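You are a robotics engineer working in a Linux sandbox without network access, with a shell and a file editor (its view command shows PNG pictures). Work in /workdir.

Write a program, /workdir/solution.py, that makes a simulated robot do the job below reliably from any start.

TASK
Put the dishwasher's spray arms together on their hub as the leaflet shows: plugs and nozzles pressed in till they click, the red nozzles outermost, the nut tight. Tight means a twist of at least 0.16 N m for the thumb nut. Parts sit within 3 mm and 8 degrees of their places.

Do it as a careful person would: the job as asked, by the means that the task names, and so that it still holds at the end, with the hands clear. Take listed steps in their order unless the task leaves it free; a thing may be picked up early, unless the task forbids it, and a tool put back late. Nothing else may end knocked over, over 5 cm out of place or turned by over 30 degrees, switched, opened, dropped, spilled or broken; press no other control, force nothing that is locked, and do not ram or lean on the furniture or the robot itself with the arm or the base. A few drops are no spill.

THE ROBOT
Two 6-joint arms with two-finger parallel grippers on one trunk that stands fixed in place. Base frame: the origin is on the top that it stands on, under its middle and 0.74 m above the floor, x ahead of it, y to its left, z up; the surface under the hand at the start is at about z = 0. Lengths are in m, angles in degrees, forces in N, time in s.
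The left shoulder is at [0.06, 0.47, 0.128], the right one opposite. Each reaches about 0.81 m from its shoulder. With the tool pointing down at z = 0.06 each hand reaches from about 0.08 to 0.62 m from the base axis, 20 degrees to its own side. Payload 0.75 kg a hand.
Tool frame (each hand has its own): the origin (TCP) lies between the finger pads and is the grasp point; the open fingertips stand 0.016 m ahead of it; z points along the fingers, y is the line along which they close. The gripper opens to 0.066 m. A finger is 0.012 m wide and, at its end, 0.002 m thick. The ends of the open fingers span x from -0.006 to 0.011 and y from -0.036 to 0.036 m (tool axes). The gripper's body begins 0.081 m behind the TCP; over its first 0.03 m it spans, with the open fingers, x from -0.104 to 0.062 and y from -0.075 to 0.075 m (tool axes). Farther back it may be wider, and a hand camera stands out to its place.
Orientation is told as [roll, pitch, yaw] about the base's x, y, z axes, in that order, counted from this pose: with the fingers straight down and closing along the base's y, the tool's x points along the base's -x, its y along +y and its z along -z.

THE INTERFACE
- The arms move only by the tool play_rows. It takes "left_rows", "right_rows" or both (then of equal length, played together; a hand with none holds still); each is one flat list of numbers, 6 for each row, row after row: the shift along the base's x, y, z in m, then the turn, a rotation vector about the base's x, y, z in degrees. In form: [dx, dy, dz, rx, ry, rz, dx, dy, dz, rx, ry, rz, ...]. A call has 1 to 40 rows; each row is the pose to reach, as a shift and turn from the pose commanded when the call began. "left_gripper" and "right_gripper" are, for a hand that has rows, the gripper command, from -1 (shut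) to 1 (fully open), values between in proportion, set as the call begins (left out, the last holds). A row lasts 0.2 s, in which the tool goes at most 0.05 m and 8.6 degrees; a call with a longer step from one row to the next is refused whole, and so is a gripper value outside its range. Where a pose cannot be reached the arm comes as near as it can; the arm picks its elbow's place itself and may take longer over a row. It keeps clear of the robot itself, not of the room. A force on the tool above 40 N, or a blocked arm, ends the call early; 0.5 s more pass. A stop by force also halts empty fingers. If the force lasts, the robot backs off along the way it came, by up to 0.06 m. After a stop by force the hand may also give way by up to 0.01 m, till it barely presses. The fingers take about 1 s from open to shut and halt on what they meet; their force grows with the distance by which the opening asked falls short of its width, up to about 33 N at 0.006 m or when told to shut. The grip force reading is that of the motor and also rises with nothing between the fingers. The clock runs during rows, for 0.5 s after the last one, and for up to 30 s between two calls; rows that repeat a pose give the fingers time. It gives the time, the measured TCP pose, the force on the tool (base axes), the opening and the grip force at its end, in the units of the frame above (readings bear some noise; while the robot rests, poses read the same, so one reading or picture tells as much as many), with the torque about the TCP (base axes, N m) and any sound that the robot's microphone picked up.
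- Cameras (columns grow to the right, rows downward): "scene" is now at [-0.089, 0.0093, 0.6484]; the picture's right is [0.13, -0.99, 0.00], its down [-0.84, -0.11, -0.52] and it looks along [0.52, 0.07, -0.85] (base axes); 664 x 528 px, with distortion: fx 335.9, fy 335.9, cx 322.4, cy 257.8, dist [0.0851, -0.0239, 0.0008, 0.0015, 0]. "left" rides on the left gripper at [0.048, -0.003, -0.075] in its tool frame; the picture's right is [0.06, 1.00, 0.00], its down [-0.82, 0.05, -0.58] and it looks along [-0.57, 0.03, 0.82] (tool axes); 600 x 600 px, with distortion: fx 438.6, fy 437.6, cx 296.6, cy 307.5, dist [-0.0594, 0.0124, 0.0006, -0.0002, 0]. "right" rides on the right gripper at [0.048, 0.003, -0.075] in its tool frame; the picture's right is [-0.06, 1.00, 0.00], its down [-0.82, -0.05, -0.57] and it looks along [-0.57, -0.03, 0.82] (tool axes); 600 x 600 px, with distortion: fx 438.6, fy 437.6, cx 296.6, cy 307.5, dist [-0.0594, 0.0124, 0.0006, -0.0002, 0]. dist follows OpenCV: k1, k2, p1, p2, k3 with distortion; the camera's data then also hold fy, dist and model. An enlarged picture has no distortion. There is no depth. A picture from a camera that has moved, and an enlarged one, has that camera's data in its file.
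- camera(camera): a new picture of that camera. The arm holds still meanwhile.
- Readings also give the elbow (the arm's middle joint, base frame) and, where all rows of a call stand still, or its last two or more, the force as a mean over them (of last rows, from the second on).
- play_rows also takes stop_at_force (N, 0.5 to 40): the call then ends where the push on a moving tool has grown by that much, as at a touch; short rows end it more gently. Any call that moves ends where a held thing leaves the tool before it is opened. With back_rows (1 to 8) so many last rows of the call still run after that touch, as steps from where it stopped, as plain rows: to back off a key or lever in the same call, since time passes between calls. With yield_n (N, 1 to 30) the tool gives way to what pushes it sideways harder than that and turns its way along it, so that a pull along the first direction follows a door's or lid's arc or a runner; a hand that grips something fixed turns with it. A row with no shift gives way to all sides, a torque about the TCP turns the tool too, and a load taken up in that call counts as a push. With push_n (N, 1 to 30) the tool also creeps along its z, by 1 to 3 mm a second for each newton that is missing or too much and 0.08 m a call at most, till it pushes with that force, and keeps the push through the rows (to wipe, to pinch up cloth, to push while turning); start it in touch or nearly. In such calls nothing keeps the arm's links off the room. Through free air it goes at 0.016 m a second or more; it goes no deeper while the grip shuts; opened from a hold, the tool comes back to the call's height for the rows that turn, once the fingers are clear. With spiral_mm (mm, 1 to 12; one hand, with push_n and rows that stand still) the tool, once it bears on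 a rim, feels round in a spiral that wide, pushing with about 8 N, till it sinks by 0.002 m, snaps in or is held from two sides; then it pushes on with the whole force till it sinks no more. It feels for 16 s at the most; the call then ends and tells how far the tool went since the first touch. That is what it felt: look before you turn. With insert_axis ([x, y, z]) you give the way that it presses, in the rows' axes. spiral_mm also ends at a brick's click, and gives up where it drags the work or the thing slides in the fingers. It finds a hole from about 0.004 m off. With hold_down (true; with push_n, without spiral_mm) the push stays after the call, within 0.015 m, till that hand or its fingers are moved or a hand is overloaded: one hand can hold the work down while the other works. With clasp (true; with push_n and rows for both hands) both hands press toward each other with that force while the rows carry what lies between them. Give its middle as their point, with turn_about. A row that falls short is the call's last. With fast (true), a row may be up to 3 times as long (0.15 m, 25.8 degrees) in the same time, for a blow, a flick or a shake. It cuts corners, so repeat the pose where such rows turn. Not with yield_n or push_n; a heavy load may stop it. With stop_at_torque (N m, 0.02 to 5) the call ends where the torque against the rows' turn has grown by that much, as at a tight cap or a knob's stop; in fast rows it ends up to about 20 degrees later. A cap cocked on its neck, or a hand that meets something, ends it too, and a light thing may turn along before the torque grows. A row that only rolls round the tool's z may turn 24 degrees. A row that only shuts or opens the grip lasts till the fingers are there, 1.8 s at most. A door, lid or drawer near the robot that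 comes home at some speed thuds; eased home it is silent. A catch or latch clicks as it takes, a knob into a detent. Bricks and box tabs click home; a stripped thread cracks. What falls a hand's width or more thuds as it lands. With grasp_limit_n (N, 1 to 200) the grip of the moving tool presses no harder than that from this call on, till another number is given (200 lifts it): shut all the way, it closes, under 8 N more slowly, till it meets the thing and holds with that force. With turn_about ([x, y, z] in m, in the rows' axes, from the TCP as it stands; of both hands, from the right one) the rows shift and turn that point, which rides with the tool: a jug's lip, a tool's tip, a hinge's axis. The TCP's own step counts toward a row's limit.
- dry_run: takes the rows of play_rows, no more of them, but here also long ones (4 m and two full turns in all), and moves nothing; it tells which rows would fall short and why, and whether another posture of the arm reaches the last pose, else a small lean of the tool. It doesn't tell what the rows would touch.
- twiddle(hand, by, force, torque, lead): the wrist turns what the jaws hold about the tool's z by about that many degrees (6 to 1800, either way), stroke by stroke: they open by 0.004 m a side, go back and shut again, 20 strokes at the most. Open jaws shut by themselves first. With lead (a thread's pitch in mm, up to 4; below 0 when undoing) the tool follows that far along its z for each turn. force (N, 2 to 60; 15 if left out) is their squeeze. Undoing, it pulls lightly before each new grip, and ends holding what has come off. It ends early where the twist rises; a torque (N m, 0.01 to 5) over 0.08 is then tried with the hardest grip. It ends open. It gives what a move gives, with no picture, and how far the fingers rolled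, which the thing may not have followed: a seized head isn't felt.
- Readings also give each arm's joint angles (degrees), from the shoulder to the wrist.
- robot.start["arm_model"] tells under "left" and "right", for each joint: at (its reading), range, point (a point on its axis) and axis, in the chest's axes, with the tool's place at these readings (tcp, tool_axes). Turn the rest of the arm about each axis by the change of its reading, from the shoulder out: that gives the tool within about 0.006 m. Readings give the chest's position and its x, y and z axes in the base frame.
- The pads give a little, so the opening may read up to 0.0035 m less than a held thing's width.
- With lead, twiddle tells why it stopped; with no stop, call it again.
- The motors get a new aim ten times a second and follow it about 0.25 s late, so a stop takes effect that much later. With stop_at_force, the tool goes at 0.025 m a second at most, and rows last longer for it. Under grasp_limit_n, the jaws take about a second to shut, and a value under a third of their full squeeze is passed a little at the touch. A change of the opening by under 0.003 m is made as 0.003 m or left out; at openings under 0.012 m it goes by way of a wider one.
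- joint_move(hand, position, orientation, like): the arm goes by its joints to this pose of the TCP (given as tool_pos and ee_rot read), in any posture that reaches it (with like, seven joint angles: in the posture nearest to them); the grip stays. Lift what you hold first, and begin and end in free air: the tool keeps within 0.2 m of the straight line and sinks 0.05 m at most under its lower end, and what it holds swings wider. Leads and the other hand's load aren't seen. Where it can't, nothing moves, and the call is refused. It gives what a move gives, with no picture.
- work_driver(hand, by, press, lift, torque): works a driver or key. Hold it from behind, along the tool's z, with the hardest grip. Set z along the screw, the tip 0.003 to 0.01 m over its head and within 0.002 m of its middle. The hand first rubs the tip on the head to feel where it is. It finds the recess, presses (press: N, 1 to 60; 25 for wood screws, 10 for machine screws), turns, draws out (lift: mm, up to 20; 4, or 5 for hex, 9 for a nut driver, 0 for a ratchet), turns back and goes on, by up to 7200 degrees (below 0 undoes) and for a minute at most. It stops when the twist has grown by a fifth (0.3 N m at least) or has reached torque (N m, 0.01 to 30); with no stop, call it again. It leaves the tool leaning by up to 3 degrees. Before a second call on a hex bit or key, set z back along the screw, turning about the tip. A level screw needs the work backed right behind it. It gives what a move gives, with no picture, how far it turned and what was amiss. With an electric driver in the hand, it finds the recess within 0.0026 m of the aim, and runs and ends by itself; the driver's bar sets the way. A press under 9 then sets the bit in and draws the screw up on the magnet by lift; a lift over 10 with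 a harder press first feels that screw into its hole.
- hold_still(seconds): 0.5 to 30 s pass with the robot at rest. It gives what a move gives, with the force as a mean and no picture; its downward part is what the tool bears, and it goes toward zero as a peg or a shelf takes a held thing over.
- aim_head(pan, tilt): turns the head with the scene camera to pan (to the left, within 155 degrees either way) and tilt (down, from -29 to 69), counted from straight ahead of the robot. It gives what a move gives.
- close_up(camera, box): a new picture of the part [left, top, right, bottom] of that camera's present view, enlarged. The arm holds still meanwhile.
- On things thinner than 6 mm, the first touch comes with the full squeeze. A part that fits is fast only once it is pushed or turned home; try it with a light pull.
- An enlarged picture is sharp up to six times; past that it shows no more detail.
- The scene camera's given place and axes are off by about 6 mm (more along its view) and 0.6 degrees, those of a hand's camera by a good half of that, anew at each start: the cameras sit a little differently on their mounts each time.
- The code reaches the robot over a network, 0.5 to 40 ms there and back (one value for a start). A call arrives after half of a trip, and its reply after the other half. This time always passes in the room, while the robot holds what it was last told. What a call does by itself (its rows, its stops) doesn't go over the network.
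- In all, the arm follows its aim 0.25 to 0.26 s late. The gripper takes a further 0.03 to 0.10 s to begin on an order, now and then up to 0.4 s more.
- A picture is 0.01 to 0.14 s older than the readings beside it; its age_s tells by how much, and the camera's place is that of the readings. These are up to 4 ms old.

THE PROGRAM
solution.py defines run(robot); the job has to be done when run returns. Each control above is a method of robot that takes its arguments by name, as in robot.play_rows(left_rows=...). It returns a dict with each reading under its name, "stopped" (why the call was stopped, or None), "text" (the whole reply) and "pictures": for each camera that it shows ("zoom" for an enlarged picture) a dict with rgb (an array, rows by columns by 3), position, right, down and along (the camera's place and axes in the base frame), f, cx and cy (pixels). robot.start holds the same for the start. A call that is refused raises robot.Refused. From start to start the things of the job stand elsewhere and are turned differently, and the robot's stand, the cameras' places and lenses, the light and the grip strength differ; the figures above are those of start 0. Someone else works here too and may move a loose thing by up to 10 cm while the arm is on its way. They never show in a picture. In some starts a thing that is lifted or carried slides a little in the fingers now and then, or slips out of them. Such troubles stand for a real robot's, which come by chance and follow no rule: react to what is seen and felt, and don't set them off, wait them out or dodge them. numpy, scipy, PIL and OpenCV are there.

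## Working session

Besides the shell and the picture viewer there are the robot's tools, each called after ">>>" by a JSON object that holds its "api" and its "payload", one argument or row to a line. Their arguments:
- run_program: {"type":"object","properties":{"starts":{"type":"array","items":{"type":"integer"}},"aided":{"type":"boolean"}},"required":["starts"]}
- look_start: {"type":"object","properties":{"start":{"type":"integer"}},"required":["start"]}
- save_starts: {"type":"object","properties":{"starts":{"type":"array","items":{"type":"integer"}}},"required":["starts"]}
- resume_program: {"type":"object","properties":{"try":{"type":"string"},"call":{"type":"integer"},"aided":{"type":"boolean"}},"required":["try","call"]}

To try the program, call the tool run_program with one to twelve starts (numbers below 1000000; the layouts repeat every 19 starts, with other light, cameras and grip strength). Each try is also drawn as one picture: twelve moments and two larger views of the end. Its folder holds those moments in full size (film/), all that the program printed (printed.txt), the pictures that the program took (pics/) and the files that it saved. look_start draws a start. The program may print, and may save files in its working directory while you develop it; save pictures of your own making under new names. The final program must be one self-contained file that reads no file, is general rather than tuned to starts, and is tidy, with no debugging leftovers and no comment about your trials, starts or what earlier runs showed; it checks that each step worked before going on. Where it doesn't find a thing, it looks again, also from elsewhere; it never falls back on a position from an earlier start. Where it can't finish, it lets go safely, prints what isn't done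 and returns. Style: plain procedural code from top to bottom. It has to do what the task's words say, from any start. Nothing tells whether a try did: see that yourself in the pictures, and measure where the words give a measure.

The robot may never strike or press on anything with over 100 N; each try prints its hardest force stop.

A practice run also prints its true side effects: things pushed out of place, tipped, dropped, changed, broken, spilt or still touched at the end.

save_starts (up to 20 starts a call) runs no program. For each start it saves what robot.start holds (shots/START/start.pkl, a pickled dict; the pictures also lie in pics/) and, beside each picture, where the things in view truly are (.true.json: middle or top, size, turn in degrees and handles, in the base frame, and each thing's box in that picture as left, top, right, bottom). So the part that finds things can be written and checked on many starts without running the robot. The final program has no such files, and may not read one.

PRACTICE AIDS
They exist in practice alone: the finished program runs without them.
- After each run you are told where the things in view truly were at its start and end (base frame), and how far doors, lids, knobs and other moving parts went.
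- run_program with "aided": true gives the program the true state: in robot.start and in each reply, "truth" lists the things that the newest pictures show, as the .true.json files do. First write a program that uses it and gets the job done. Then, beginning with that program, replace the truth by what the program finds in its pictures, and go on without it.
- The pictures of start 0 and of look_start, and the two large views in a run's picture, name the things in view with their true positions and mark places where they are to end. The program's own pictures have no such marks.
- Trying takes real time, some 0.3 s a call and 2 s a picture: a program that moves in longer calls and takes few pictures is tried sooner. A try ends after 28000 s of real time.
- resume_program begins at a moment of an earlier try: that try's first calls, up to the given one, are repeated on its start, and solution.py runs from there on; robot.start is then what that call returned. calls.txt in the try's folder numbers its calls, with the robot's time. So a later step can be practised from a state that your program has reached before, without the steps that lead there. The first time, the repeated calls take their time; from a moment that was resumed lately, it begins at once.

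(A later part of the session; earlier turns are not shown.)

```bash
cd /workdir/src; cat d_arm.py e_look.py
```

```text
# ---------------------------------------------------------------- the arms

DOWN = np.diag([-1.0, 1.0, -1.0])
TIP = np.array([3.3, 0.0, 16.2])
JOINTS = [0, 1, 3, 4, 5, 6]
FRICTION = np.array([0.18, 0.52, 0.45, 0.2, 0.22, 0.25])
STIFFNESS = np.array([43.0, 265.0, 227.0, 10.0, 37.0, 10.0])
TOO_SMALL = np.array([0.25, 0.15, 0.25, 0, 0, 0.5])
TRAVEL_HEIGHT = 185
FULL_OPENING = 66


def read_pose(reply, name):
    axes = Rotation.from_euler("xyz", reply[name + "_ee_rot"], degrees=True).as_matrix()
    return pose(1000 * np.array(reply[name + "_tool_pos"]), axes @ DOWN)


def camera_pose(picture):
    axes = np.stack([picture["right"], picture["down"], picture["along"]], 1)
    return pose(1000 * np.array(picture["position"]), Rotation.from_matrix(axes).as_matrix())


def set_up_arm(name, start):
    """An arm's 'error' holds its joint offsets, its base's shift and its camera's misfit."""
    model = start["arm_model"][name]
    shoulder, elbow, wrist = 1000 * np.array(model["point"])[[1, 3, 5]]
    upper = elbow - shoulder
    outward = turn(z=heading(wrist - shoulder))[:, 0]
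    return dict(
        name=name, shoulder=shoulder + 1000 * np.array(start["chest position"]),
        links=(norm(upper), norm(wrist - elbow), norm(1000 * np.array(model["tcp"]) - wrist)),
        rise=heading([upper @ outward, upper[2]]) + model["at"][1],
        range=np.array(model["range"])[JOINTS], error=np.zeros(15), aim=None, held=None, calibrated=False,
        slack=np.c_[np.zeros(6), FRICTION], slack_doubt=np.tile(np.diag([0.15, 0.13]) ** 2, (6, 1, 1)),
        mount=inv(read_pose(start, name)) @ camera_pose(start["pictures"][name]))


def take_readings(reply):
    for name, arm in arms.items():
        arm["q"] = inverse(arm, read_pose(reply, name))
        arm["width"], arm["angles"] = 1000 * reply[name + "_width"], list(reply[name + "_joint angles"])
    return reply


def order(arm, control, **arguments):
    """Call a control that moves this arm. After a stop, its commanded pose is no longer known."""
    try:
        reply = take_readings(getattr(job["robot"], control)(**arguments))
    except job["robot"].Refused as refusal:
        raise Trouble(f"a move of the {arm['name']} arm was refused: {refusal}")
    if any(word in str(reply.get("heard")) for word in ("snap", "click")):
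        job["clicked"] = True
    if reply["stopped"]:
        arm["aim"] = None
        raise Trouble(f"the {arm['name']} arm was stopped: {reply['stopped']}")
    return reply


def forward(arm, q):
    upper, fore, hand = arm["links"]
    base = turn(z=-q[0])
    elbow = base @ turn(y=q[1] + q[2] - 90)
    axes = elbow @ turn(x=-q[3]) @ turn(y=q[4]) @ turn(x=-q[5]) @ turn(y=90)
    place = upper * (base @ turn(y=q[1] - arm["rise"]))[:, 0] + fore * elbow[:, 0]
    return pose(arm["shoulder"] + place + hand * axes[:, 2], axes)


def inverse(arm, T):
    upper, fore, hand = arm["links"]
    wrist = T[:3, 3] - hand * T[:3, 2] - arm["shoulder"]
    span = min(norm(wrist), upper + fore - 0.01)
    corners = np.array([upper ** 2 - fore ** 2 + span ** 2, span ** 2 - upper ** 2 - fore ** 2])
    lift, bend = np.degrees(np.arccos(np.clip(corners / (2 * upper * np.array([span, fore])), -1, 1)))
    slope = heading([norm(wrist[:2]), wrist[2]]) + lift
    q = np.array([-heading(wrist), arm["rise"] - slope, bend + 90 - arm["rise"], 0, 0, 0])
    M = turn(y=90 - q[1] - q[2]) @ turn(z=q[0]) @ T[:3, :3] @ turn(y=-90)
    q[3:] = heading([-M[2, 0], -M[1, 0]]), tilt_of(M[::-1, ::-1]), heading([M[0, 2], -M[0, 1]])
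    if abs(q[3]) > 90:
        q[3:] = wrap(q[3] + 180), -q[4], wrap(q[5] + 180)
    return q


def tool_at(arm, q=None):
    """Where the tool truly is when the joints read q."""
    q = arm["q"] if q is None else q
    return pose(arm["error"][6:9]) @ forward(arm, q + arm["error"][:6])


def camera_at(arm, q):
    return tool_at(arm, q) @ arm["mount"] @ nudge(arm["error"][9:])


def joints_for(arm, T):
    return inverse(arm, pose(-arm["error"][6:9]) @ T) - arm["error"][:6]


def reachable(arm, T, least_bend=45):
    """Inside the joints' ranges, off the wrist's dead point and with the elbow kept from the side walls."""
    q = joints_for(arm, T)
    inside = (q > arm["range"][:, 0] + 6) & (q < arm["range"][:, 1] - 6)
    elbow_out = 300 * np.sin(np.radians(-q[1])) * np.sin(np.radians(q[0])) * np.sign(arm["shoulder"][1])
    return bool(inside.all() and abs(q[0]) < 105 and least_bend < q[2] < 160 and abs(q[3]) < 80 and q[4] > 15
                and elbow_out < 55)


def jacobian(arm, q, point):
    """Shift of a point of the tool, and the tool's turn, for a degree of each joint."""
    T = tool_at(arm, q)
    columns = []
    for step in 0.01 * np.eye(6):
        moved = tool_at(arm, q + step)
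        columns.append(np.r_[apply(moved, point) - apply(T, point), change_of(moved @ inv(T))[3:]])
    return 100 * np.array(columns).T


def sag(arm, q):
    """How far the arm's own weight pulls each joint past its command."""
    upper, fore = np.cos(np.radians([arm["rise"] - q[1], q[1] + q[2] - 90]))
    sideways = np.sin(np.radians(q[3])) * np.sin(np.radians(q[4])) * fore
    return np.array([0, 0.65 * upper + 0.54 * fore, 0.06 * upper + 0.5 * fore, -0.73 * sideways, 0, 0])


def learn_slack(arm, offset, side):
    """Update each joint's bias and friction from where it came to rest beside its command."""
    for joint in np.flatnonzero(side):
        doubt, ways = arm["slack_doubt"][joint], np.array([1, -side[joint]])
        gain = doubt @ ways / (ways @ doubt @ ways + 0.2 ** 2)
        arm["slack"][joint] += gain * np.clip(offset[joint] - ways @ arm["slack"][joint], -0.5, 0.5)
        doubt -= np.outer(gain, ways @ doubt)
    arm["slack"][:, 1] = np.clip(arm["slack"][:, 1], 0.3 * FRICTION, 2 * FRICTION)


def drive(arm, path, opening=None, push=None, touching=False, **options):
    """Play joint angles, a row each, making up for sag, friction and a push (N, one a row)."""
    name, start = arm["name"], arm["q"]
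    steps = np.diff(np.vstack([start, path]), axis=0)
    travelled = np.abs(path[-1] - start).max()
    arm["slack"][:, 0] *= np.exp(-travelled / 40)
    arm["slack_doubt"] += np.diag([min(0.02 + 0.003 * travelled, 0.12), 0.005]) ** 2
    bias, friction = arm["slack"].T
    commands, side = [], np.zeros(6)
    for q, step, force in zip(path, steps, np.zeros((len(path), 3)) if push is None else push):
        side = np.where(np.abs(step) > 0.002, np.sign(step), side) * (np.abs(steps).sum(0) > 0.04)
        give = 3.283 * force @ jacobian(arm, q, TIP)[:3] / STIFFNESS - sag(arm, q)
        commands.append(q + give - bias + friction * side)
    last = commands[-1]
    if not touching:
        commands += [last, last, last - friction * side]
    if opening is not None:
        options[name + "_gripper"] = gripper_command(opening)
    aims = within_row_limits(arm["aim"], [forward(arm, q) for q in commands])
    for first in range(0, len(aims), 40):
        rows = [np.r_[(T - arm["aim"])[:3, 3] / 1000, change_of(T @ inv(arm["aim"]))[3:]]
                for T in aims[first:first + 40]]
        reply = order(arm, "play_rows", **{name + "_rows": np.ravel(rows).tolist()}, **options)
        arm["aim"] = aims[first:first + 40][-1]
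    if not touching:
        if np.abs(arm["q"] - path[-1]).max() > 3.5:
            arm["aim"] = None
            raise Trouble(f"the {name} arm did not get to where it was sent")
        learn_slack(arm, arm["q"] - last + give, side)
    return reply


def gripper_command(opening):
    return float(np.clip(2 * opening / FULL_OPENING - 1, -1, 1))


def set_fingers(arm, opening):
    order(arm, "play_rows", **{arm["name"] + "_rows": [0] * 6, arm["name"] + "_gripper": gripper_command(opening)})


def roll(arm, angle):
    """Turn the wrist alone, clockwise as seen from behind; gives the twist that it then bears."""
    parts = np.linspace(0, angle, int(abs(angle) / 23.5) + 2)[1:]
    rows = [np.r_[0, 0, 0, part * arm["aim"][:3, 2]] for part in parts]
    reply = order(arm, "play_rows", **{arm["name"] + "_rows": np.ravel(rows).tolist()})
    arm["aim"] = arm["aim"] @ pose(axes=turn(z=angle))
    lag = arm["q"][5] - inverse(arm, arm["aim"])[5]
    return (np.radians(lag) * STIFFNESS[5] - arm["aim"][:3, 2] @ reply[arm["name"] + "_wrist_torque"]) / 2


def take_command(arm):
    """Rows count from the commanded pose, which is not read out: a short move by the joints sets it."""
    q = joints_for(arm, raised(tool_at(arm), 15))
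    aim = forward(arm, np.clip(q, arm["range"][:, 0] + 6, arm["range"][:, 1] - 6))
    angles = Rotation.from_matrix(aim[:3, :3] @ DOWN).as_euler("xyz", degrees=True)
    order(arm, "joint_move", hand=arm["name"], position=(aim[:3, 3] / 1000).tolist(), orientation=angles.tolist(),
          like=arm["angles"])
    arm["aim"] = aim


def within_row_limits(start, aims):
    rows = []
    for T in aims:
        change = change_of(inv(start) @ T)
        count = int(max(norm(change[:3]) / 49, norm(change[3:]) / 8.4)) + 1
        rows += [start @ nudge(change * k / count) for k in range(1, count + 1)]
        start = T
    return rows


def round_shoulder(arm, T):
    """A pose as bearing, distance and height from the shoulder, and three turns of the tool."""
    offset = T[:3, 3] - arm["shoulder"]
    axes = Rotation.from_matrix(turn(z=-heading(offset)) @ T[:3, :3] @ DOWN)
    return np.r_[heading(offset), norm(offset[:2]), offset[2], axes.as_euler("XYZ", degrees=True)]


def from_shoulder(arm, numbers):
    bearing = turn(z=numbers[0])
    axes = bearing @ Rotation.from_euler("XYZ", numbers[3:], degrees=True).as_matrix() @ DOWN
    return pose(arm["shoulder"] + bearing @ [numbers[1], 0, numbers[2]], axes)


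def between(arm, start, goal, stride):
    """Poses that lead round the shoulder from start to goal and ease in at the end."""
    a, b = round_shoulder(arm, start), round_shoulder(arm, goal)
    length = norm([np.radians(b[0] - a[0]) * max(a[1], b[1]), *(b - a)[1:3]])
    angle = norm(b[3:] - a[3:] + [0, 0, b[0] - a[0]])
    strides = max(length / stride, angle / 7.5)
    weights = [0.5] + [1] * int(np.ceil(strides - 1.15)) + [0.5, 0.15] if length > 3 or angle > 3 else [1, 0.3]
    return [from_shoulder(arm, a + (b - a) * part) for part in np.cumsum(weights) / sum(weights)]


def spare_small_moves(arm, goal, point):
    """The pose near goal that brings the point there without tiny moves of the sticky joints."""
    q = joints_for(arm, goal)
    free = np.abs(q - arm["q"]) >= TOO_SMALL
    weights = np.array([1, 1, 0.4, 0.6, 0.6, 0.3])
    J = jacobian(arm, q, point) * weights[:, None]
    change = np.where(free, 0, arm["q"] - q)
    change[free] = np.linalg.lstsq(J[:, free], -J @ change, rcond=None)[0]
    return tool_at(arm, q + change)


def move(arm, *goals, stride=42, point=TIP, **options):
    """Move the tool through these poses."""
    start, poses = tool_at(arm), []
    for goal in (*goals[:-1], spare_small_moves(arm, goals[-1], point)):
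        poses += between(arm, start, goal, stride)
        start = goal
    return drive(arm, [joints_for(arm, T) for T in poses], **options)


def travel(arm, goal, height=TRAVEL_HEIGHT, **options):
    """Go up, across at a height that clears the work, and down to the goal."""
    start = tool_at(arm)
    corners = [raised(T, height - apply(T, TIP)[2]) for T in (start, goal) if apply(T, TIP)[2] < height - 5]
    return move(arm, *corners, goal, **options)


def tool_pose(tip, yaw, lean=0.0):
    """The fingertips at tip, closing level across the heading yaw and leaning toward it."""
    return pose(tip, turn(z=yaw) @ turn(y=-lean) @ DOWN) @ pose(-TIP)


def bearing_of(arm, place):
    return heading(np.asarray(place)[:2] - arm["shoulder"][:2])


def park(arm):
    goal = tool_pose([*(arm["shoulder"][:2] + [270, 0]), 240], 0)
    if norm((tool_at(arm) - goal)[:3, 3]) > 40:
        travel(arm, goal, opening=None if arm["held"] else FULL_OPENING)


def make_room_for(arm):
    for other in arms.values():
        if other is not arm:
            park(other)


# ---------------------------------------------------------------- finding the parts

ZONES = {"left": ((110, 60), (560, 580)), "middle": ((110, -250), (560, 250)), "right": ((110, -620), (560, -80))}
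TRAY_FLOOR = 4.75
RESTING = [5, 5, 0.5, 0.4, 0.4, 3]


def photo(arm):
    picture = job["robot"].camera(camera=arm["name"])["pictures"][arm["name"]]
    return make_view(picture, camera_at(arm, arm["q"]))


def known_things(*but):
    return [thing for thing in things if thing["T"] is not None and all(thing is not other for other in but)]


def the(kind):
    return next(thing for thing in things if thing["kind"] == kind)


def shift_thing(thing, T):
    """Note a thing's new pose; what sits on it goes along."""
    for other in things:
        if other["base"] is thing:
            shift_thing(other, T @ inv(thing["T"]) @ other["T"])
    thing["T"] = T


def middle_of(thing):
    return apply(thing["T"], [0, 0, thing["shape"]["grip"]])


def past_fingers(view, arm):
    return covered(view, [apply(tool_at(arm), finger_corners(arm["width"], side)) for side in (1, -1)])


def view_for(view, arm, thing):
    """A hand's view of a thing, with the fingers and the things near it in the way."""
    near = [other for other in known_things(thing) if norm(middle_of(other) - middle_of(thing)) < 170]
    return dict(past_fingers(view, arm), others=[(other["shape"], other["T"]) for other in near])


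def spun(T, shape, angles):
    """The pose turned about the upright line through the shape's middle."""
    middle = apply(T, [0, 0, shape["grip"]])
    return [pose(middle, turn(z=angle)) @ pose(-middle) @ T for angle in angles]


def tumbles_of(shape):
    """The other ways in which a small part can rest on the origin: on its side or on its head."""
    lying = pose((0, 0, shape["radius"]), turn(y=90)) @ pose((0, 0, -shape["grip"]))
    head_down = [] if shape.get("reversible") else [pose((0, 0, shape["height"]), turn(y=180))]
    return spun(lying, shape, range(0, 360, 15)) + head_down


def lowest_point(shape, T):
    return T[2, 3] + min(0, shape["height"] * T[2, 2]) - shape["radius"] * norm(T[:2, 2])


def grounded(view, shape, T):
    """The pose slid along the line of sight until it rests on the tray or the table, whichever shows round it."""
    around = circle(shape["radius"] + 4, count=24) + apply(T, [0, 0, shape["grip"]]) * [1, 1, 0] + [0, 0, 3]
    pixels = project(view, around)
    seen = ~hidden_by(shape, apply(inv(T), around), apply(inv(T), view["T"][:3, 3]), 1) & (sample(view["free"], pixels) > 0)
    floor = TRAY_FLOOR * (sample(colour_mask(view, "blue"), pixels[seen]).sum() > 0.6 * seen.sum())
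    ray = apply(T, [0, 0, shape["grip"]]) - view["T"][:3, 3]
    return pose(ray / ray[2] * (floor - lowest_point(shape, T))) @ T


def best_match(view, shape, hits, spread, reaches):
    results = [dict(fit(view, shape, T, spread, reaches), guess=T, score=score) for score, T in hits]
    return max(results, key=lambda result: result["share"] + result["score"], default=dict(share=0.0, score=0.0))


def scan(view, thing, low, high):
    """The best match for a loose thing between these corners of the table, however it lies."""
    shape, others = thing["shape"], known_things(thing)
    if thing["kind"] == "hub":
        shape, others = shape["foot"] if the("ring")["base"] else shape, []
    view = covered(view, [apply(other["T"], solid) for other in others for solid in other["shape"]["solids"]])
    places = grid(low, high, shape["step"]) + [0, 0, 3]
    if "boss" in shape:
        hits = [hit for _, T in search(view, shape["boss"], [np.eye(4)], places, 4)
                for hit in search(view, shape, spun(T, shape, np.arange(-90, 90, 1.5)), grid((-2, -2), (2, 2), 2))]
    else:
        hits = search(view, shape, [np.eye(4)], places, 3)
        if thing["kind"] != "hub" and max([0] + [score for score, _ in hits]) < 0.33:
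            hits += search(view, shape, tumbles_of(shape), places, 3)
    match = best_match(view, shape, hits, [3, 3, 3, 2, 2, 2], (3, 2, 2))
    if match["share"] < 0.5 or match["score"] < 0.15:
        return 0, None
    return match["share"] + match["score"], grounded(view, shape, match["guess"])


def scene_views():
    """With the arms out of the way, enlarged pictures of the table's left, middle and right."""
    robot, views = job["robot"], {}
    for arm in arms.values():
        park(arm)
    picture = robot.camera(camera="scene")["pictures"]["scene"]
    whole = make_view(picture, camera_pose(picture))
    for name, (low, high) in ZONES.items():
        pixels = project(whole, np.array([[x, y, 20] for x, y in (low, high, (low[0], high[1]), (high[0], low[1]))]))
        box = np.clip([pixels.min(0), pixels.max(0)], 0, np.array(whole["free"].shape[::-1]) - 1)
        zoom = robot.close_up(camera="scene", box=box.ravel().astype(int).tolist())["pictures"]["zoom"]
        views[name] = make_view(zoom, camera_pose(zoom))
    return whole, views


def find_trays(view):
    """The outlines of the two biggest blue patches in the middle of the table, the right one first."""
    places = grid((130, -620), (580, 620), 4) + [0, 0, 8]
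    blue = sample(colour_mask(view, "tray"), project(view, places)).reshape(len(np.unique(places[:, 1])), -1)
    patches = cv2.findContours(cv2.morphologyEx(blue.astype(np.uint8), cv2.MORPH_OPEN, np.ones((2, 2))),
                               cv2.RETR_EXTERNAL, cv2.CHAIN_APPROX_SIMPLE)[0]
    boxes = [cv2.boxPoints(cv2.minAreaRect(patch)) * 4 + [130, -620] for patch in sorted(patches, key=cv2.contourArea)[-2:]]
    return sorted(boxes, key=lambda box: box[:, 1].mean())


def survey():
    """With the scene camera, find the hub, the turn of the spray arms on it, and the loose parts."""
    whole, views = scene_views()
    loose = [thing for thing in things[1:] if not thing["base"] and all(thing is not arm["held"] for arm in arms.values())]
    for thing in loose:
        thing["T"] = None
    for thing in sorted([the("hub"), *loose], key=lambda thing: list(SHAPES).index(thing["kind"])):
        found = scan(views[thing["shape"]["zone"]], thing, *ZONES[thing["shape"]["zone"]])
        if found[0] < 1.05 and thing["kind"] != "hub":
            found = max(found, scan(views["middle"], thing, *ZONES["middle"]), key=lambda pair: pair[0])
        note("survey", thing["kind"], found[0], *(() if found[1] is None else (apply(found[1], [0, 0, thing["shape"]["grip"]]), tilt_of(found[1]))))
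        if found[1] is not None:
            shift_thing(thing, found[1])
            thing["doubt"] = 8
        if thing["kind"] == "hub":
            find_turns(views["middle"])
    if "fixtures" not in job:
        job["trays"] = find_trays(whole)
        job["fixtures"] = fixtures(job["trays"])


def find_turns(view):
    """The spray arms spin on the spindle; find how those that are on it point."""
    above = []
    for thing in (the("narrow arm"), the("wide arm")):
        if thing["base"]:
            shape, place = thing["shape"], thing["base"]["T"][:3, 3] + thing["seat"][:3, 3]
            level = pose(place, turn(z=heading(thing["T"][:3, 0])))
            for _, T in search(dict(view, others=above), shape, spun(level, shape, np.arange(-90, 90, 1.5)), grid((-4, -4), (4, 4), 2)):
                note("turn", thing["kind"], wrap(heading(T[:3, 0]) - heading(thing["T"][:3, 0])), _)
                shift_thing(thing, pose(place, T[:3, :3]))
                thing["seat"] = inv(thing["base"]["T"]) @ thing["T"]
            above = [(shape, thing["T"])]


def hunt(thing):
    """Look all over the table for a missing thing with the hands' cameras, until it is found."""
    for arm in sorted(arms.values(), key=lambda arm: arm["name"] != thing["hand"]):
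        make_room_for(arm)
        for x, y in (200, 100), (380, 130), (200, 300), (400, 330), (330, 480):
            target = np.array([x, y * np.sign(arm["shoulder"][1]), 0])
            travel(arm, viewpoint(arm, target, 10, 0, 0, 15), opening=None if arm["held"] else FULL_OPENING)
            quality, T = scan(past_fingers(photo(arm), arm), thing, target[:2] - 160, target[:2] + 160)
            note("hunt", thing["kind"], target, quality, None if T is None else T[:3, 3])
            if quality > 1:
                shift_thing(thing, T)
                return


def sight(view, thing, window, spread=RESTING, heights=(0,)):
    """Look for a thing within window of where it was and as it lay."""
    shape, T = thing["shape"], thing["T"]
    if tilt_of(T) < 20:
        shape = shape.get("head", shape)
    angles = np.arange(-6, 6.1, 1.5) if "boss" in shape else (-12, 0, 12) if 45 < tilt_of(T) < 135 else (0,)
    rests = [raised(rest, height) for rest in spun(T, shape, angles) for height in heights]
    hits = search(view, shape, rests, grid((-window, -window), (window, window), shape["step"]), 2)
    return best_match(view, shape, hits, spread, (16, 12, 8, 5, 3, 2) if len(heights) > 1 else (8, 5, 3, 2))


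# ---------------------------------------------------------------- learning where the hands truly are

ERROR_SPREAD = np.array([1, 0.7, 0.7, 2, 2, 2, 8, 8, 3, 4, 4, 4, 0.4, 0.4, 0.4])
HUB_VIEWS = [(10, 0, 0, 18), (25, 20, 60, 12), (10, -15, 105, 22), (35, 0, 0, 10), (25, -20, -60, 22), (10, 15, -105, 14)]
TRAY_VIEWS = [(5, -12, -70, 15), (-5, 0, 0, 15), (10, 12, 70, 15)]


def viewpoint(arm, target, lean, side, roll, below):
    """A pose well above the work that shows the camera the target, as near to these angles as the arm gets."""
    changes = [(share, extra) for share in (1, 0.7, 0.4, 0) for extra in range(-30, 25, 6)]
    for share, extra in sorted(changes, key=lambda change: abs(change[1]) - 50 * change[0]):
        axes = turn(z=bearing_of(arm, target)) @ turn(x=share * side) @ turn(y=-lean - extra) @ turn(z=share * roll) @ DOWN
        ray = axes @ turn(y=-below)[:, 2]
        T = pose(target - axes @ arm["mount"][:3, 3] - 290 * ray, axes)
        T = pose(ray * min((TRAVEL_HEIGHT + 15 - apply(T, TIP)[2]) / ray[2], 0)) @ T
        if pose_cost(arm, T, job["fixtures"], 0, 0) < NO_ROOM / 2:
            return T
    raise Trouble(f"the {arm['name']} hand cannot get a view of the work")


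def sighting(view, shape, match):
    """What a match says of the shape's pose as the camera sees it, and how firmly."""
    seen = inv(view["T"]) @ match["T"] @ pose((0, 0, shape["grip"]))
    noise = inv(match["weight"] + 1e-6 * np.eye(6)) + np.diag([0.15, 0.15, 0.15, 0.1, 0.1, 0.1]) ** 2
    noise[:3, :3] += np.outer(inv(seen)[:3, 3], inv(seen)[:3, 3]) * (0.1 / shape["radius"]) ** 2
    return inv(seen), np.linalg.cholesky(inv(noise)).T


def sight_fingers(view, arm):
    """Match the fingers, first to the outline of what is black and then to the picture itself."""
    shape, spread = finger_shape(arm["width"]), [4, 4, 4, 0.3, 0.3, 0.3]
    black = np.dstack([cv2.GaussianBlur(200 * (view["rgb"].max(2) < 70).astype(np.float32), (0, 0), 1)] * 3)
    rough = fit(dict(view, soft=black), shape, tool_at(arm), spread, (40, 30, 20, 12, 8, 5, 3))
    match = fit(view, shape, rough["T"], spread, (2, 2))
    return [sighting(view, shape, match)] if match["share"] > 0.8 else []


def solve_errors(arm, marks, looks, fingers):
    """Fit the arm's errors and the places of the marks to all sightings; gives each sighting's misfit."""
    def misfits(numbers):
        arm["error"] = numbers[:15]
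        for mark, (x, y, angle) in zip(marks, numbers[15:].reshape(-1, 3)):
            mark["T"] = pose((x, y, 0)) @ spun(mark["first"], mark["shape"], [angle])[0]
        middles = [mark["T"] @ pose((0, 0, mark["shape"]["grip"])) for mark in marks]
        rows = [firmness @ change_of(back @ inv(arm["mount"] @ nudge(numbers[9:15]))) for back, firmness in fingers]
        for q, sightings in looks:
            camera = inv(camera_at(arm, q))
            rows += [firmness @ change_of(back @ camera @ middles[k]) for k, back, firmness in sightings]
        return np.concatenate([*rows, numbers / spreads])

    spreads = np.r_[ERROR_SPREAD, np.ravel([(mark["doubt"], mark["doubt"], 5) for mark in marks])]
    start = np.r_[arm["error"], np.ravel([(*(middle_of(mark) - middle_of(dict(mark, T=mark["first"])))[:2], 0) for mark in marks])]
    result = least_squares(misfits, start, x_scale=spreads, loss="soft_l1", f_scale=2, ftol=1e-3, max_nfev=25)
    return norm(misfits(result.x)[:-len(spreads)].reshape(-1, 6), axis=1)


def calibrate(arm):
    """Look at the fingers, the hub and the arm's own tray from several sides and fit the arm's errors to that."""
    marks = [thing for thing in known_things() if thing["shape"]["zone"] in ("middle", arm["name"])]
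    for mark in marks:
        mark["first"] = mark["T"]
    looks, fingers, arm["error"] = [], [], np.zeros(15)
    for number, angles in enumerate(HUB_VIEWS + TRAY_VIEWS):
        wanted = [0] if number < len(HUB_VIEWS) else range(1, len(marks))
        target = np.mean([middle_of(marks[k]) for k in wanted], axis=0) + [0, 0, 20]
        travel(arm, viewpoint(arm, target, *angles), opening=FULL_OPENING if number < len(HUB_VIEWS) else 40)
        view = photo(arm)
        fingers += sight_fingers(view, arm)
        looks.append((arm["q"], []))
        for k in wanted:
            window, heights = (50, range(-32, 33, 8)) if number < 2 else (20, (-8, 0, 8))
            match = sight(view_for(view, arm, marks[k]), marks[k], window, [10, 10, 10, 3, 3, 3], heights)
            if match["share"] > 0.55 and match["count"] > 40:
                looks[-1][1].append((k, *sighting(view, marks[k]["shape"], match)))
            elif k == 0:
                raise Trouble("the hub is not where it was")
        misfits = solve_errors(arm, marks, looks, fingers)
    note("calibrated", arm["name"], arm["error"], misfits)
    agreed = misfits[len(fingers):] < 11
    if len(fingers) < 3 or agreed[:len(HUB_VIEWS)].sum() < len(HUB_VIEWS) - 1 or agreed.sum() < len(HUB_VIEWS) + 4:
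        raise Trouble(f"the {arm['name']} hand's views do not agree")
    for mark in marks:
        mark["doubt"] = 1
    arm["calibrated"] = True
```

```bash
cd /workdir/src; cat f_plan.py g_hands.py
```

```text
# ---------------------------------------------------------------- choosing how to hold and where to go

BODY = np.array([[-104, -75, -200], [66, 75, -81]])
CAMERA = np.array([[25, -25, -100], [72, 25, -62]])
FINGER_TIP = np.array([[-1.7, 0], [8.4, 1.8]])
FINGER_ROOT = np.array([[-25, 0], [21, 31.5]])
LEANS = (0, 12, 24, 35, 44, 54, -12, -24, -36)
CAMERA_AXIS = np.array([-0.57, 0, 0.82])
NO_ROOM = 20


def corners_of(box):
    return np.array(np.meshgrid(*box.T)).reshape(3, -1).T


def fixtures(trays):
    """Points on the trays' rims and collars and on the robot's post and bases, and fences beyond the trays."""
    right, left = trays
    points = [along_line(np.r_[a, 12], np.r_[b, 12])[0] for tray in trays for a, b in zip(tray, np.roll(tray, 1, 0))]
    axes = turn(z=heading(right[1] - right[0]))
    collared = [thing for thing in known_things() if thing["hand"] == "right" and tilt_of(thing["T"]) < 20]
    rows = np.array([thing["T"][:3, 3] @ axes for thing in collared]).reshape(-1, 3)
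    points += [circle(8, 11, 8) + axes @ [u, v, 0] for u in rows[:, 0] for v in rows[:, 1]]
    for z in range(10, 330, 20):
        points.append(circle(50, z))
        points += [circle(100 if z < 40 else 70, z, 24) + arm["shoulder"] * [1, 1, 0] for arm in arms.values() if z < 180]
        points.append(grid((left[:, 0].max() + 30 + 0.3 * z, left[:, 1].min() - 40), (left[:, 0].max() + 30 + 0.3 * z, 600), 25) + [0, 0, z])
        for y in max(585, left[:, 1].max() + 30), min(-585, right[:, 1].min() - 180):
            points.append(grid((100, y), (600, y), 25) + [0, 0, z])
    for z in (20, 50, 80, 120):
        points.append(grid((330, right[:, 1].min() - 200), (600, right[:, 1].min() - 10 - 0.2 * z), 25) + [0, 0, z])
    return np.vstack(points)


def surroundings(places, *but):
    points = np.vstack([job["fixtures"], *[apply(thing["T"], thing["shape"]["points"][::2]) for thing in known_things(*but)]])
    return points[KDTree(np.atleast_2d(places)[:, :2]).query(points[:, :2])[0] < 260]


def gap_to(points, low, high):
    return norm(np.maximum(np.maximum(low - points, points - high), 0), axis=1).min(initial=100)


def pose_cost(arm, T, points, width, opening):
    """How awkward a pose of the tool is: out of easy reach, or tight among the points round it."""
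    if not (reachable(arm, T) and reachable(arm, raised(T, TRAVEL_HEIGHT - apply(T, TIP)[2]), 28)):
        return np.inf
    q, local = joints_for(arm, T), apply(inv(T), points)
    body = min(gap_to(local, *BODY), gap_to(local, *CAMERA), apply(T, corners_of(BODY))[:, 2].min() - TRAY_FLOOR)
    back = np.clip((TIP[2] - local[:, 2]) / 66, 0, 1)[:, None, None]
    low, high = (FINGER_TIP + (FINGER_ROOT - FINGER_TIP) * back + [[0, width / 2], [0, opening / 2]]).transpose(1, 0, 2)
    local[:, 1] = np.abs(local[:, 1])
    fingers = gap_to(local, np.c_[low, np.full(len(low), -81)], np.c_[high, np.full(len(low), TIP[2])])
    fingers = min(fingers, 2 + min(apply(T, finger_corners(opening, side))[:, 2].min() for side in (1, -1)))
    tight = 0.3 * max(4 - fingers, 0) ** 2 + 0.12 * max(14 - body, 0) ** 2
    awkward = abs(q[5]) / 90 + max(62 - q[2], 0) / 10 + max(45 - q[4], 0) / 15 + max(abs(q[3]) - 45, 0) / 15
    return tight + awkward + (1 + T[2, 2]) * 6 + abs(T[2, 1]) * 4


def widths_of(thing):
    """The width that the fingers close on, and how wide they open round it."""
    width = 2 * thing["shape"]["radius"]
    return width, min(width + (9 if width < 20 else 14), FULL_OPENING)


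def grips(thing):
    """Poses of the tool in which its pads lie flat on the sides of a thing."""
    shape, T = thing["shape"], thing["T"]
    low = T[2, 3] + shape["tips"] if tilt_of(T) < 45 else lowest_point(shape, T) + 2
    if 45 < tilt_of(T) < 135:
        ways = [(heading(T[:3, 2]) + yaw, lean, side) for yaw in (0, 180) for lean in LEANS for side in (0, 15, -15)]
    else:
        yaws = (0, 180) if "boss" in shape else range(0, 360, 15)
        ways = [(heading(T[:3, 0]) + yaw, lean, 0) for yaw in yaws for lean in LEANS]
    for yaw, lean, side in ways:
        axes = turn(z=yaw) @ turn(x=side) @ turn(y=-lean) @ DOWN
        room = middle_of(thing)[2] - low - abs(axes[2, :2]) @ [5, widths_of(thing)[1] / 2]
        depth = np.clip(room / -axes[2, 2], 1, 12)
        yield pose(middle_of(thing), axes) @ pose((0 if thing["kind"] == "nut" else -TIP[0], 0, depth - TIP[2]))


def best_goal(arm, thing, hold, goals):
    """Of goals, each a pose of the thing and a price, the one that suits this hold best: its cost and pose."""
    best, points = (np.inf, None), surroundings(np.array([goal[:3, 3] for goal, _, _ in goals]), thing)
    for goal, price, upright_hand in goals:
        T = goal @ inv(hold)
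        if price < best[0] and T[2, 2] < (-0.997 if upright_hand else -0.5) and T[2, :3] @ CAMERA_AXIS < -0.3:
            best = min(best, (price + pose_cost(arm, T, points, *widths_of(thing)), goal), key=lambda pair: pair[0])
    return best


def best_grip(arm, thing, goals):
    """The best grip on a thing from which one of the goals can be reached: its cost, and its pose or None."""
    points = surroundings(middle_of(thing), thing)
    costed = sorted(((pose_cost(arm, T, points, *widths_of(thing)), T) for T in grips(thing)), key=lambda pair: pair[0])
    best, onward = (2 * NO_ROOM, None), {}
    for cost, T in costed:
        if cost >= min(best[0], NO_ROOM):
            break
        hold = inv(T) @ thing["T"]
        slant = tuple(np.round(10 * hold[:3, 2])) + (round(hold[1, 1]) * ("boss" in thing["shape"]),)
        if slant not in onward:
            onward[slant] = best_goal(arm, thing, hold, goals)[0]
        if onward[slant] < NO_ROOM:
            best = min(best, (cost + onward[slant], T), key=lambda pair: pair[0])
    return best


def all_round(T, price=0.0, upright_hand=False):
    """Goals that leave a round part's turn about its own axis free."""
    return [(T @ pose(axes=turn(z=angle)), price, upright_hand) for angle in range(0, 360, 15)]


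def goals_for(thing):
    """The ways to put a part on its seat. A spray arm goes on across the right arm's line of reach,
    which brings both its ends within that reach."""
    seat = the(thing["goes on"])["T"] @ thing["seat"]
    if "boss" not in thing["shape"]:
        return all_round(seat, upright_hand=thing["kind"] == "nut")
    across = bearing_of(arms["right"], seat[:3, 3]) + 90
    return [(T, (wrap(heading(T[:3, 0]) - across, 180) / 12) ** 2, False) for T, _, _ in all_round(seat)]


def clear_places(arm, thing):
    """The few roomiest places, on the table or a tray, within the arm's easy reach."""
    places = grid((140, -560), (460, 560), 10)
    places = places[np.abs(norm(places[:, :2] - arm["shoulder"][:2], axis=1) - 350) < 80]
    points = np.vstack([job["fixtures"], *[apply(other["T"], other["shape"]["points"]) for other in known_things(thing)]])
    room = KDTree(points[:, :2]).query(places[:, :2])[0]
    for place in places[peaks(room * (room > thing["shape"]["radius"] + 25), places, dict(radius=40), 6)]:
        on_tray = any(cv2.pointPolygonTest(tray.astype(np.float32), place[:2], False) > 0 for tray in job["trays"])
        yield place + [0, 0, TRAY_FLOOR * on_tray]


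def rests_for(arm, thing):
    """The best ways to put a part down in the clear, priced by how easily it is taken to its seat from there."""
    if "boss" in thing["shape"]:
        return [(thing["came from"], 0, False)]
    priced = {True: [], False: []}
    for place in clear_places(arm, thing):
        for T in (np.eye(4), *tumbles_of(thing["shape"])[:24:2]):
            cost = best_grip(arm, dict(thing, T=pose(place) @ T), goals_for(thing))[0]
            priced[bool(tilt_of(T) < 20)].append((cost / 4, pose(place) @ T))
    upright, lying = (sorted(priced[key], key=lambda pair: pair[0]) for key in (True, False))
    topples = 6 * ("stem" in thing["shape"])
    return [goal for price, T in [(price + topples, T) for price, T in upright[:2]] + lying[:10] for goal in all_round(T, price)]


# ---------------------------------------------------------------- picking and placing

CLOSE_BY = [5, 5, 1, 0.5, 0.5, 3]
SLIDES = [(x, 0, z, 0, angle, 0) for angle in (0, 12, -12) for z in (0, 4, -4) for x in (0, 4, -4)]


def check_grip(arm):
    thing = arm["held"]
    if thing and abs(arm["width"] - arm["closed_on"]) > 4:
        arm["held"] = None
        raise Trouble(f"the {thing['kind']} slipped out of the fingers")


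def look(arm):
    """A picture from a hand. What the hand holds may have slid, so it is measured in that picture."""
    view, thing = photo(arm), arm["held"]
    if thing:
        check_grip(arm)
        tool, best = tool_at(arm), dict(share=0.0)
        thing["T"] = tool @ arm["hold"]
        own_view = view_for(view, arm, thing)
        for slide in SLIDES:
            match = fit(own_view, thing["shape"], tool @ nudge(slide) @ arm["hold"], [2] * 6, (12, 8, 5, 3, 2))
            best = max(best, match, key=lambda match: match["share"])
            if best["share"] > 0.7:
                break
        if best["share"] < 0.5:
            raise Trouble(f"the {thing['kind']} cannot be made out between the fingers")
        note("hold", change_of(inv(tool) @ best["T"] @ inv(arm["hold"])), best["share"], best["count"], slide)
        thing["T"], arm["hold"] = best["T"], inv(tool) @ best["T"]
    return view


def spot(arm, thing, window):
    """Find a resting thing in a hand's picture near where it was."""
    view = view_for(look(arm), arm, thing)
    match = sight(view, thing, window, CLOSE_BY)
    note("spot", thing["kind"], (match.get("T", thing["T"]) - thing["T"])[:3, 3], change_of(match.get("T", thing["T"]) @ inv(thing["T"]))[3:], match["share"], match.get("count"))
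    if match["share"] < 0.55 or match["count"] < 40:
        raise Trouble(f"the {thing['kind']} is not where it was")
    shift_thing(thing, match["T"])
    return view


def dipped(arm, q, depth, point):
    """The joints with the shoulder alone turned, so far that this point of the tool sinks by depth."""
    return q - np.eye(6)[1] * depth / jacobian(arm, q, point)[2, 1]


def miss_of(arm, goal, point, gap=0):
    """How far to the side and above its goal a point of the tool gets by sinking through the gap."""
    above = (apply(tool_at(arm), point) - apply(goal, point))[2]
    q = dipped(arm, arm["q"], above * (gap > 0), point)
    return norm((apply(tool_at(arm, q), point) - apply(goal, point))[:2]), above - gap


def settle(arm, goal, within, point=TIP, gap=0):
    """Move until the readings put this point of the tool at its goal, or in line with it a gap above."""
    hover = tool_at(arm, dipped(arm, joints_for(arm, goal), -gap, point))
    for attempt in range(10):
        move(arm, hover, stride=10, point=point)
        aside, above = miss_of(arm, goal, point, gap)
        if aside < within + 0.04 * attempt and abs(above) < 1 + 0.25 * gap + 0.1 * attempt:
            break
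    note("settle", attempt, aside, above)


def backed_off(T, distance):
    """A grip's pose drawn back, halfway between its own line and the steepest way that its fingers allow."""
    way = np.array([0, 0, 1]) - T[2, 1] * T[:3, 1] - T[:3, 2]
    return pose(distance * way / norm(way)) @ T


def relax(arm):
    """Stop pushing, without moving."""
    drive(arm, [arm["q"]] * 2, touching=True)


def take(arm, thing, grip):
    """Pick a thing up with this grip, looking at it twice on the way down."""
    hold = inv(grip) @ thing["T"]
    width, opening = widths_of(thing)
    make_room_for(arm)
    travel(arm, backed_off(grip, 60), opening=min(opening + 25, FULL_OPENING))
    spot(arm, thing, 25)
    move(arm, backed_off(thing["T"] @ inv(hold), 24), stride=25)
    spot(arm, thing, 8)
    grip = thing["T"] @ inv(hold)
    move(arm, backed_off(grip, 16), opening=opening)
    settle(arm, grip, 1)
    set_fingers(arm, 0)
    note("width", arm["width"], width, apply(inv(grip) @ tool_at(arm), TIP) - TIP)
    if not -4.5 < arm["width"] - width < 2:
        set_fingers(arm, opening)
        raise Trouble(f"the fingers did not close on the {thing['kind']}")
    hold = inv(tool_at(arm)) @ thing["T"]
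    hold[1, 3] -= apply(hold, [0, 0, thing["shape"]["grip"]])[1]
    arm.update(held=thing, hold=hold, closed_on=arm["width"])
    thing.update({"hand": arm["name"], "came from": thing["T"]})
    move(arm, raised(tool_at(arm), 30), stride=10)
    check_grip(arm)


def let_go(arm):
    thing = arm["held"]
    thing["T"], arm["held"] = tool_at(arm) @ arm["hold"], None
    relax(arm)
    set_fingers(arm, widths_of(thing)[1])


def bear_down(arm, path, push):
    """Follow a path of joint angles and bear down at its end with this force."""
    forces = [0] * len(path) + [push / 3, 2 * push / 3, push, push]
    return drive(arm, path + [path[-1]] * 4, push=np.outer(forces, [0, 0, -1]), touching=True)


def dip(arm, depth, push, point=TIP):
    """Sink by the shoulder alone, so that friction keeps the other joints where they were lined up."""
    depths = np.linspace(0, depth, int(depth / 2.5) + 2)[1:]
    return bear_down(arm, [dipped(arm, arm["q"], depth, point) for depth in depths], push)


def foot_of(arm):
    """Where in the tool the held part's origin is."""
    return arm["hold"][:3, 3]


def choose_goal(arm, goals):
    cost, goal = best_goal(arm, arm["held"], arm["hold"], goals)
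    if cost >= NO_ROOM:
        raise Trouble(f"there is no way to put the {arm['held']['kind']} in place as it is held")
    return goal


def set_down(arm, rests):
    """Put the held part down in one of these ways."""
    goal = choose_goal(arm, rests)
    travel(arm, raised(goal, 20) @ inv(arm["hold"]))
    with suppress(Trouble):
        look(arm)
    if arm["held"]:
        settle(arm, goal @ inv(arm["hold"]), 1.5, gap=4)
        dip(arm, 6, 1.5)
        thing = arm["held"]
        let_go(arm)
        thing["T"] = pose((thing["T"] - goal)[:3, 3] * [1, 1, 0]) @ goal
        move(arm, backed_off(tool_at(arm), 30), stride=10)


def fetch(thing):
    """Pick a part up so that it can be put on its seat. One that lies awkwardly is first put down another way."""
    for _ in range(3):
        for arm in sorted(arms.values(), key=lambda arm: arm["name"] != thing["hand"]):
            cost, grip = best_grip(arm, thing, goals_for(thing))
            note("grip", thing["kind"], arm["name"], cost, None if grip is None else (180 - tilt_of(grip), joints_for(arm, grip)))
            if grip is not None:
                take(arm, thing, grip)
                return arm
        arm = arms[thing["hand"]]
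        rests = [] if "boss" in thing["shape"] else rests_for(arm, thing)
        note("rests", np.array([rest[1] for rest in rests[::24]]))
        grip = best_grip(arm, thing, rests)[1] if rests else None
        if grip is None:
            break
        take(arm, thing, grip)
        set_down(arm, rests)
    raise Trouble(f"there is no way to take the {thing['kind']} as it lies")


def entry_of(thing):
    """How far above its seat a part meets the spindle or its hole."""
    return thing["shape"].get("stem", SPINDLE_TOP - thing["seat"][2, 3])


def line_up(arm):
    """Bring the held part in line with its seat, just short of the entry."""
    thing = arm["held"]
    base, entry, hides_base = the(thing["goes on"]), entry_of(thing), "boss" in thing["shape"]
    thing["seat"] = inv(base["T"]) @ choose_goal(arm, goals_for(thing))

    def tool_over_seat(height):
        return raised(base["T"] @ thing["seat"], entry + height) @ inv(arm["hold"])

    beside = [tool_over_seat(28) @ pose((0, side * hides_base, 0)) for side in (60, -60)]
    travel(arm, min(beside, key=lambda T: pose_cost(arm, T, job["fixtures"], 0, 0)))
    spot(arm, base, 15)
    thing["base"] = base
    move(arm, tool_over_seat(20 if hides_base else 12), stride=15)
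    for attempt in range(6):
        look(arm) if hides_base else spot(arm, base, 5)
        aside, above = miss_of(arm, tool_over_seat(0), foot_of(arm), 4)
        note("lined up", aside, above)
        if aside < (1.6 if hides_base else 0.8) + 0.1 * attempt and abs(above) < 3:
            return
        settle(arm, tool_over_seat(0), 1 if hides_base else 0.5, foot_of(arm), 4)
    raise Trouble(f"the {thing['kind']} could not be lined up")


def height_over_seat(arm):
    """How far the held part is above its seat, by one picture of both."""
    thing, base = arm["held"], arm["held"]["base"]
    match = sight(view_for(look(arm), arm, base), base, 5, [5, 5, 4, 1, 1, 3])
    if match["share"] < 0.55:
        raise Trouble(f"the {base['kind']} is not where it was")
    note("over seat", (inv(match["T"] @ thing["seat"]) @ thing["T"])[:3, 3], (inv(base["T"] @ thing["seat"]) @ thing["T"])[:3, 3])
    return (inv(match["T"] @ thing["seat"]) @ thing["T"])[2, 3]


def inspect(arm, thing, window=15):
    """Look at a part that was let go on its base; gives how high it stands over its seat."""
    base = thing["base"]
    view = view_for(spot(arm, base, window), arm, thing)
    seat, shape = base["T"] @ thing["seat"], thing["shape"].get("head", thing["shape"])
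    matches = [fit(view, shape, raised(seat, height), [0.7, 0.7, 2, 2, 2, 3]) for height in range(0, 10, 3)]
    best = max(matches, key=lambda match: match["share"])
    note("inspect", thing["kind"], change_of(inv(seat) @ best["T"]), best["share"], best["count"])
    if best["share"] < 0.5 or tilt_of(inv(seat) @ best["T"]) > 8:
        thing["base"] = None
        raise Trouble(f"the {thing['kind']} is not on its seat")
    thing["T"] = best["T"]
    return (inv(seat) @ best["T"])[2, 3]
```

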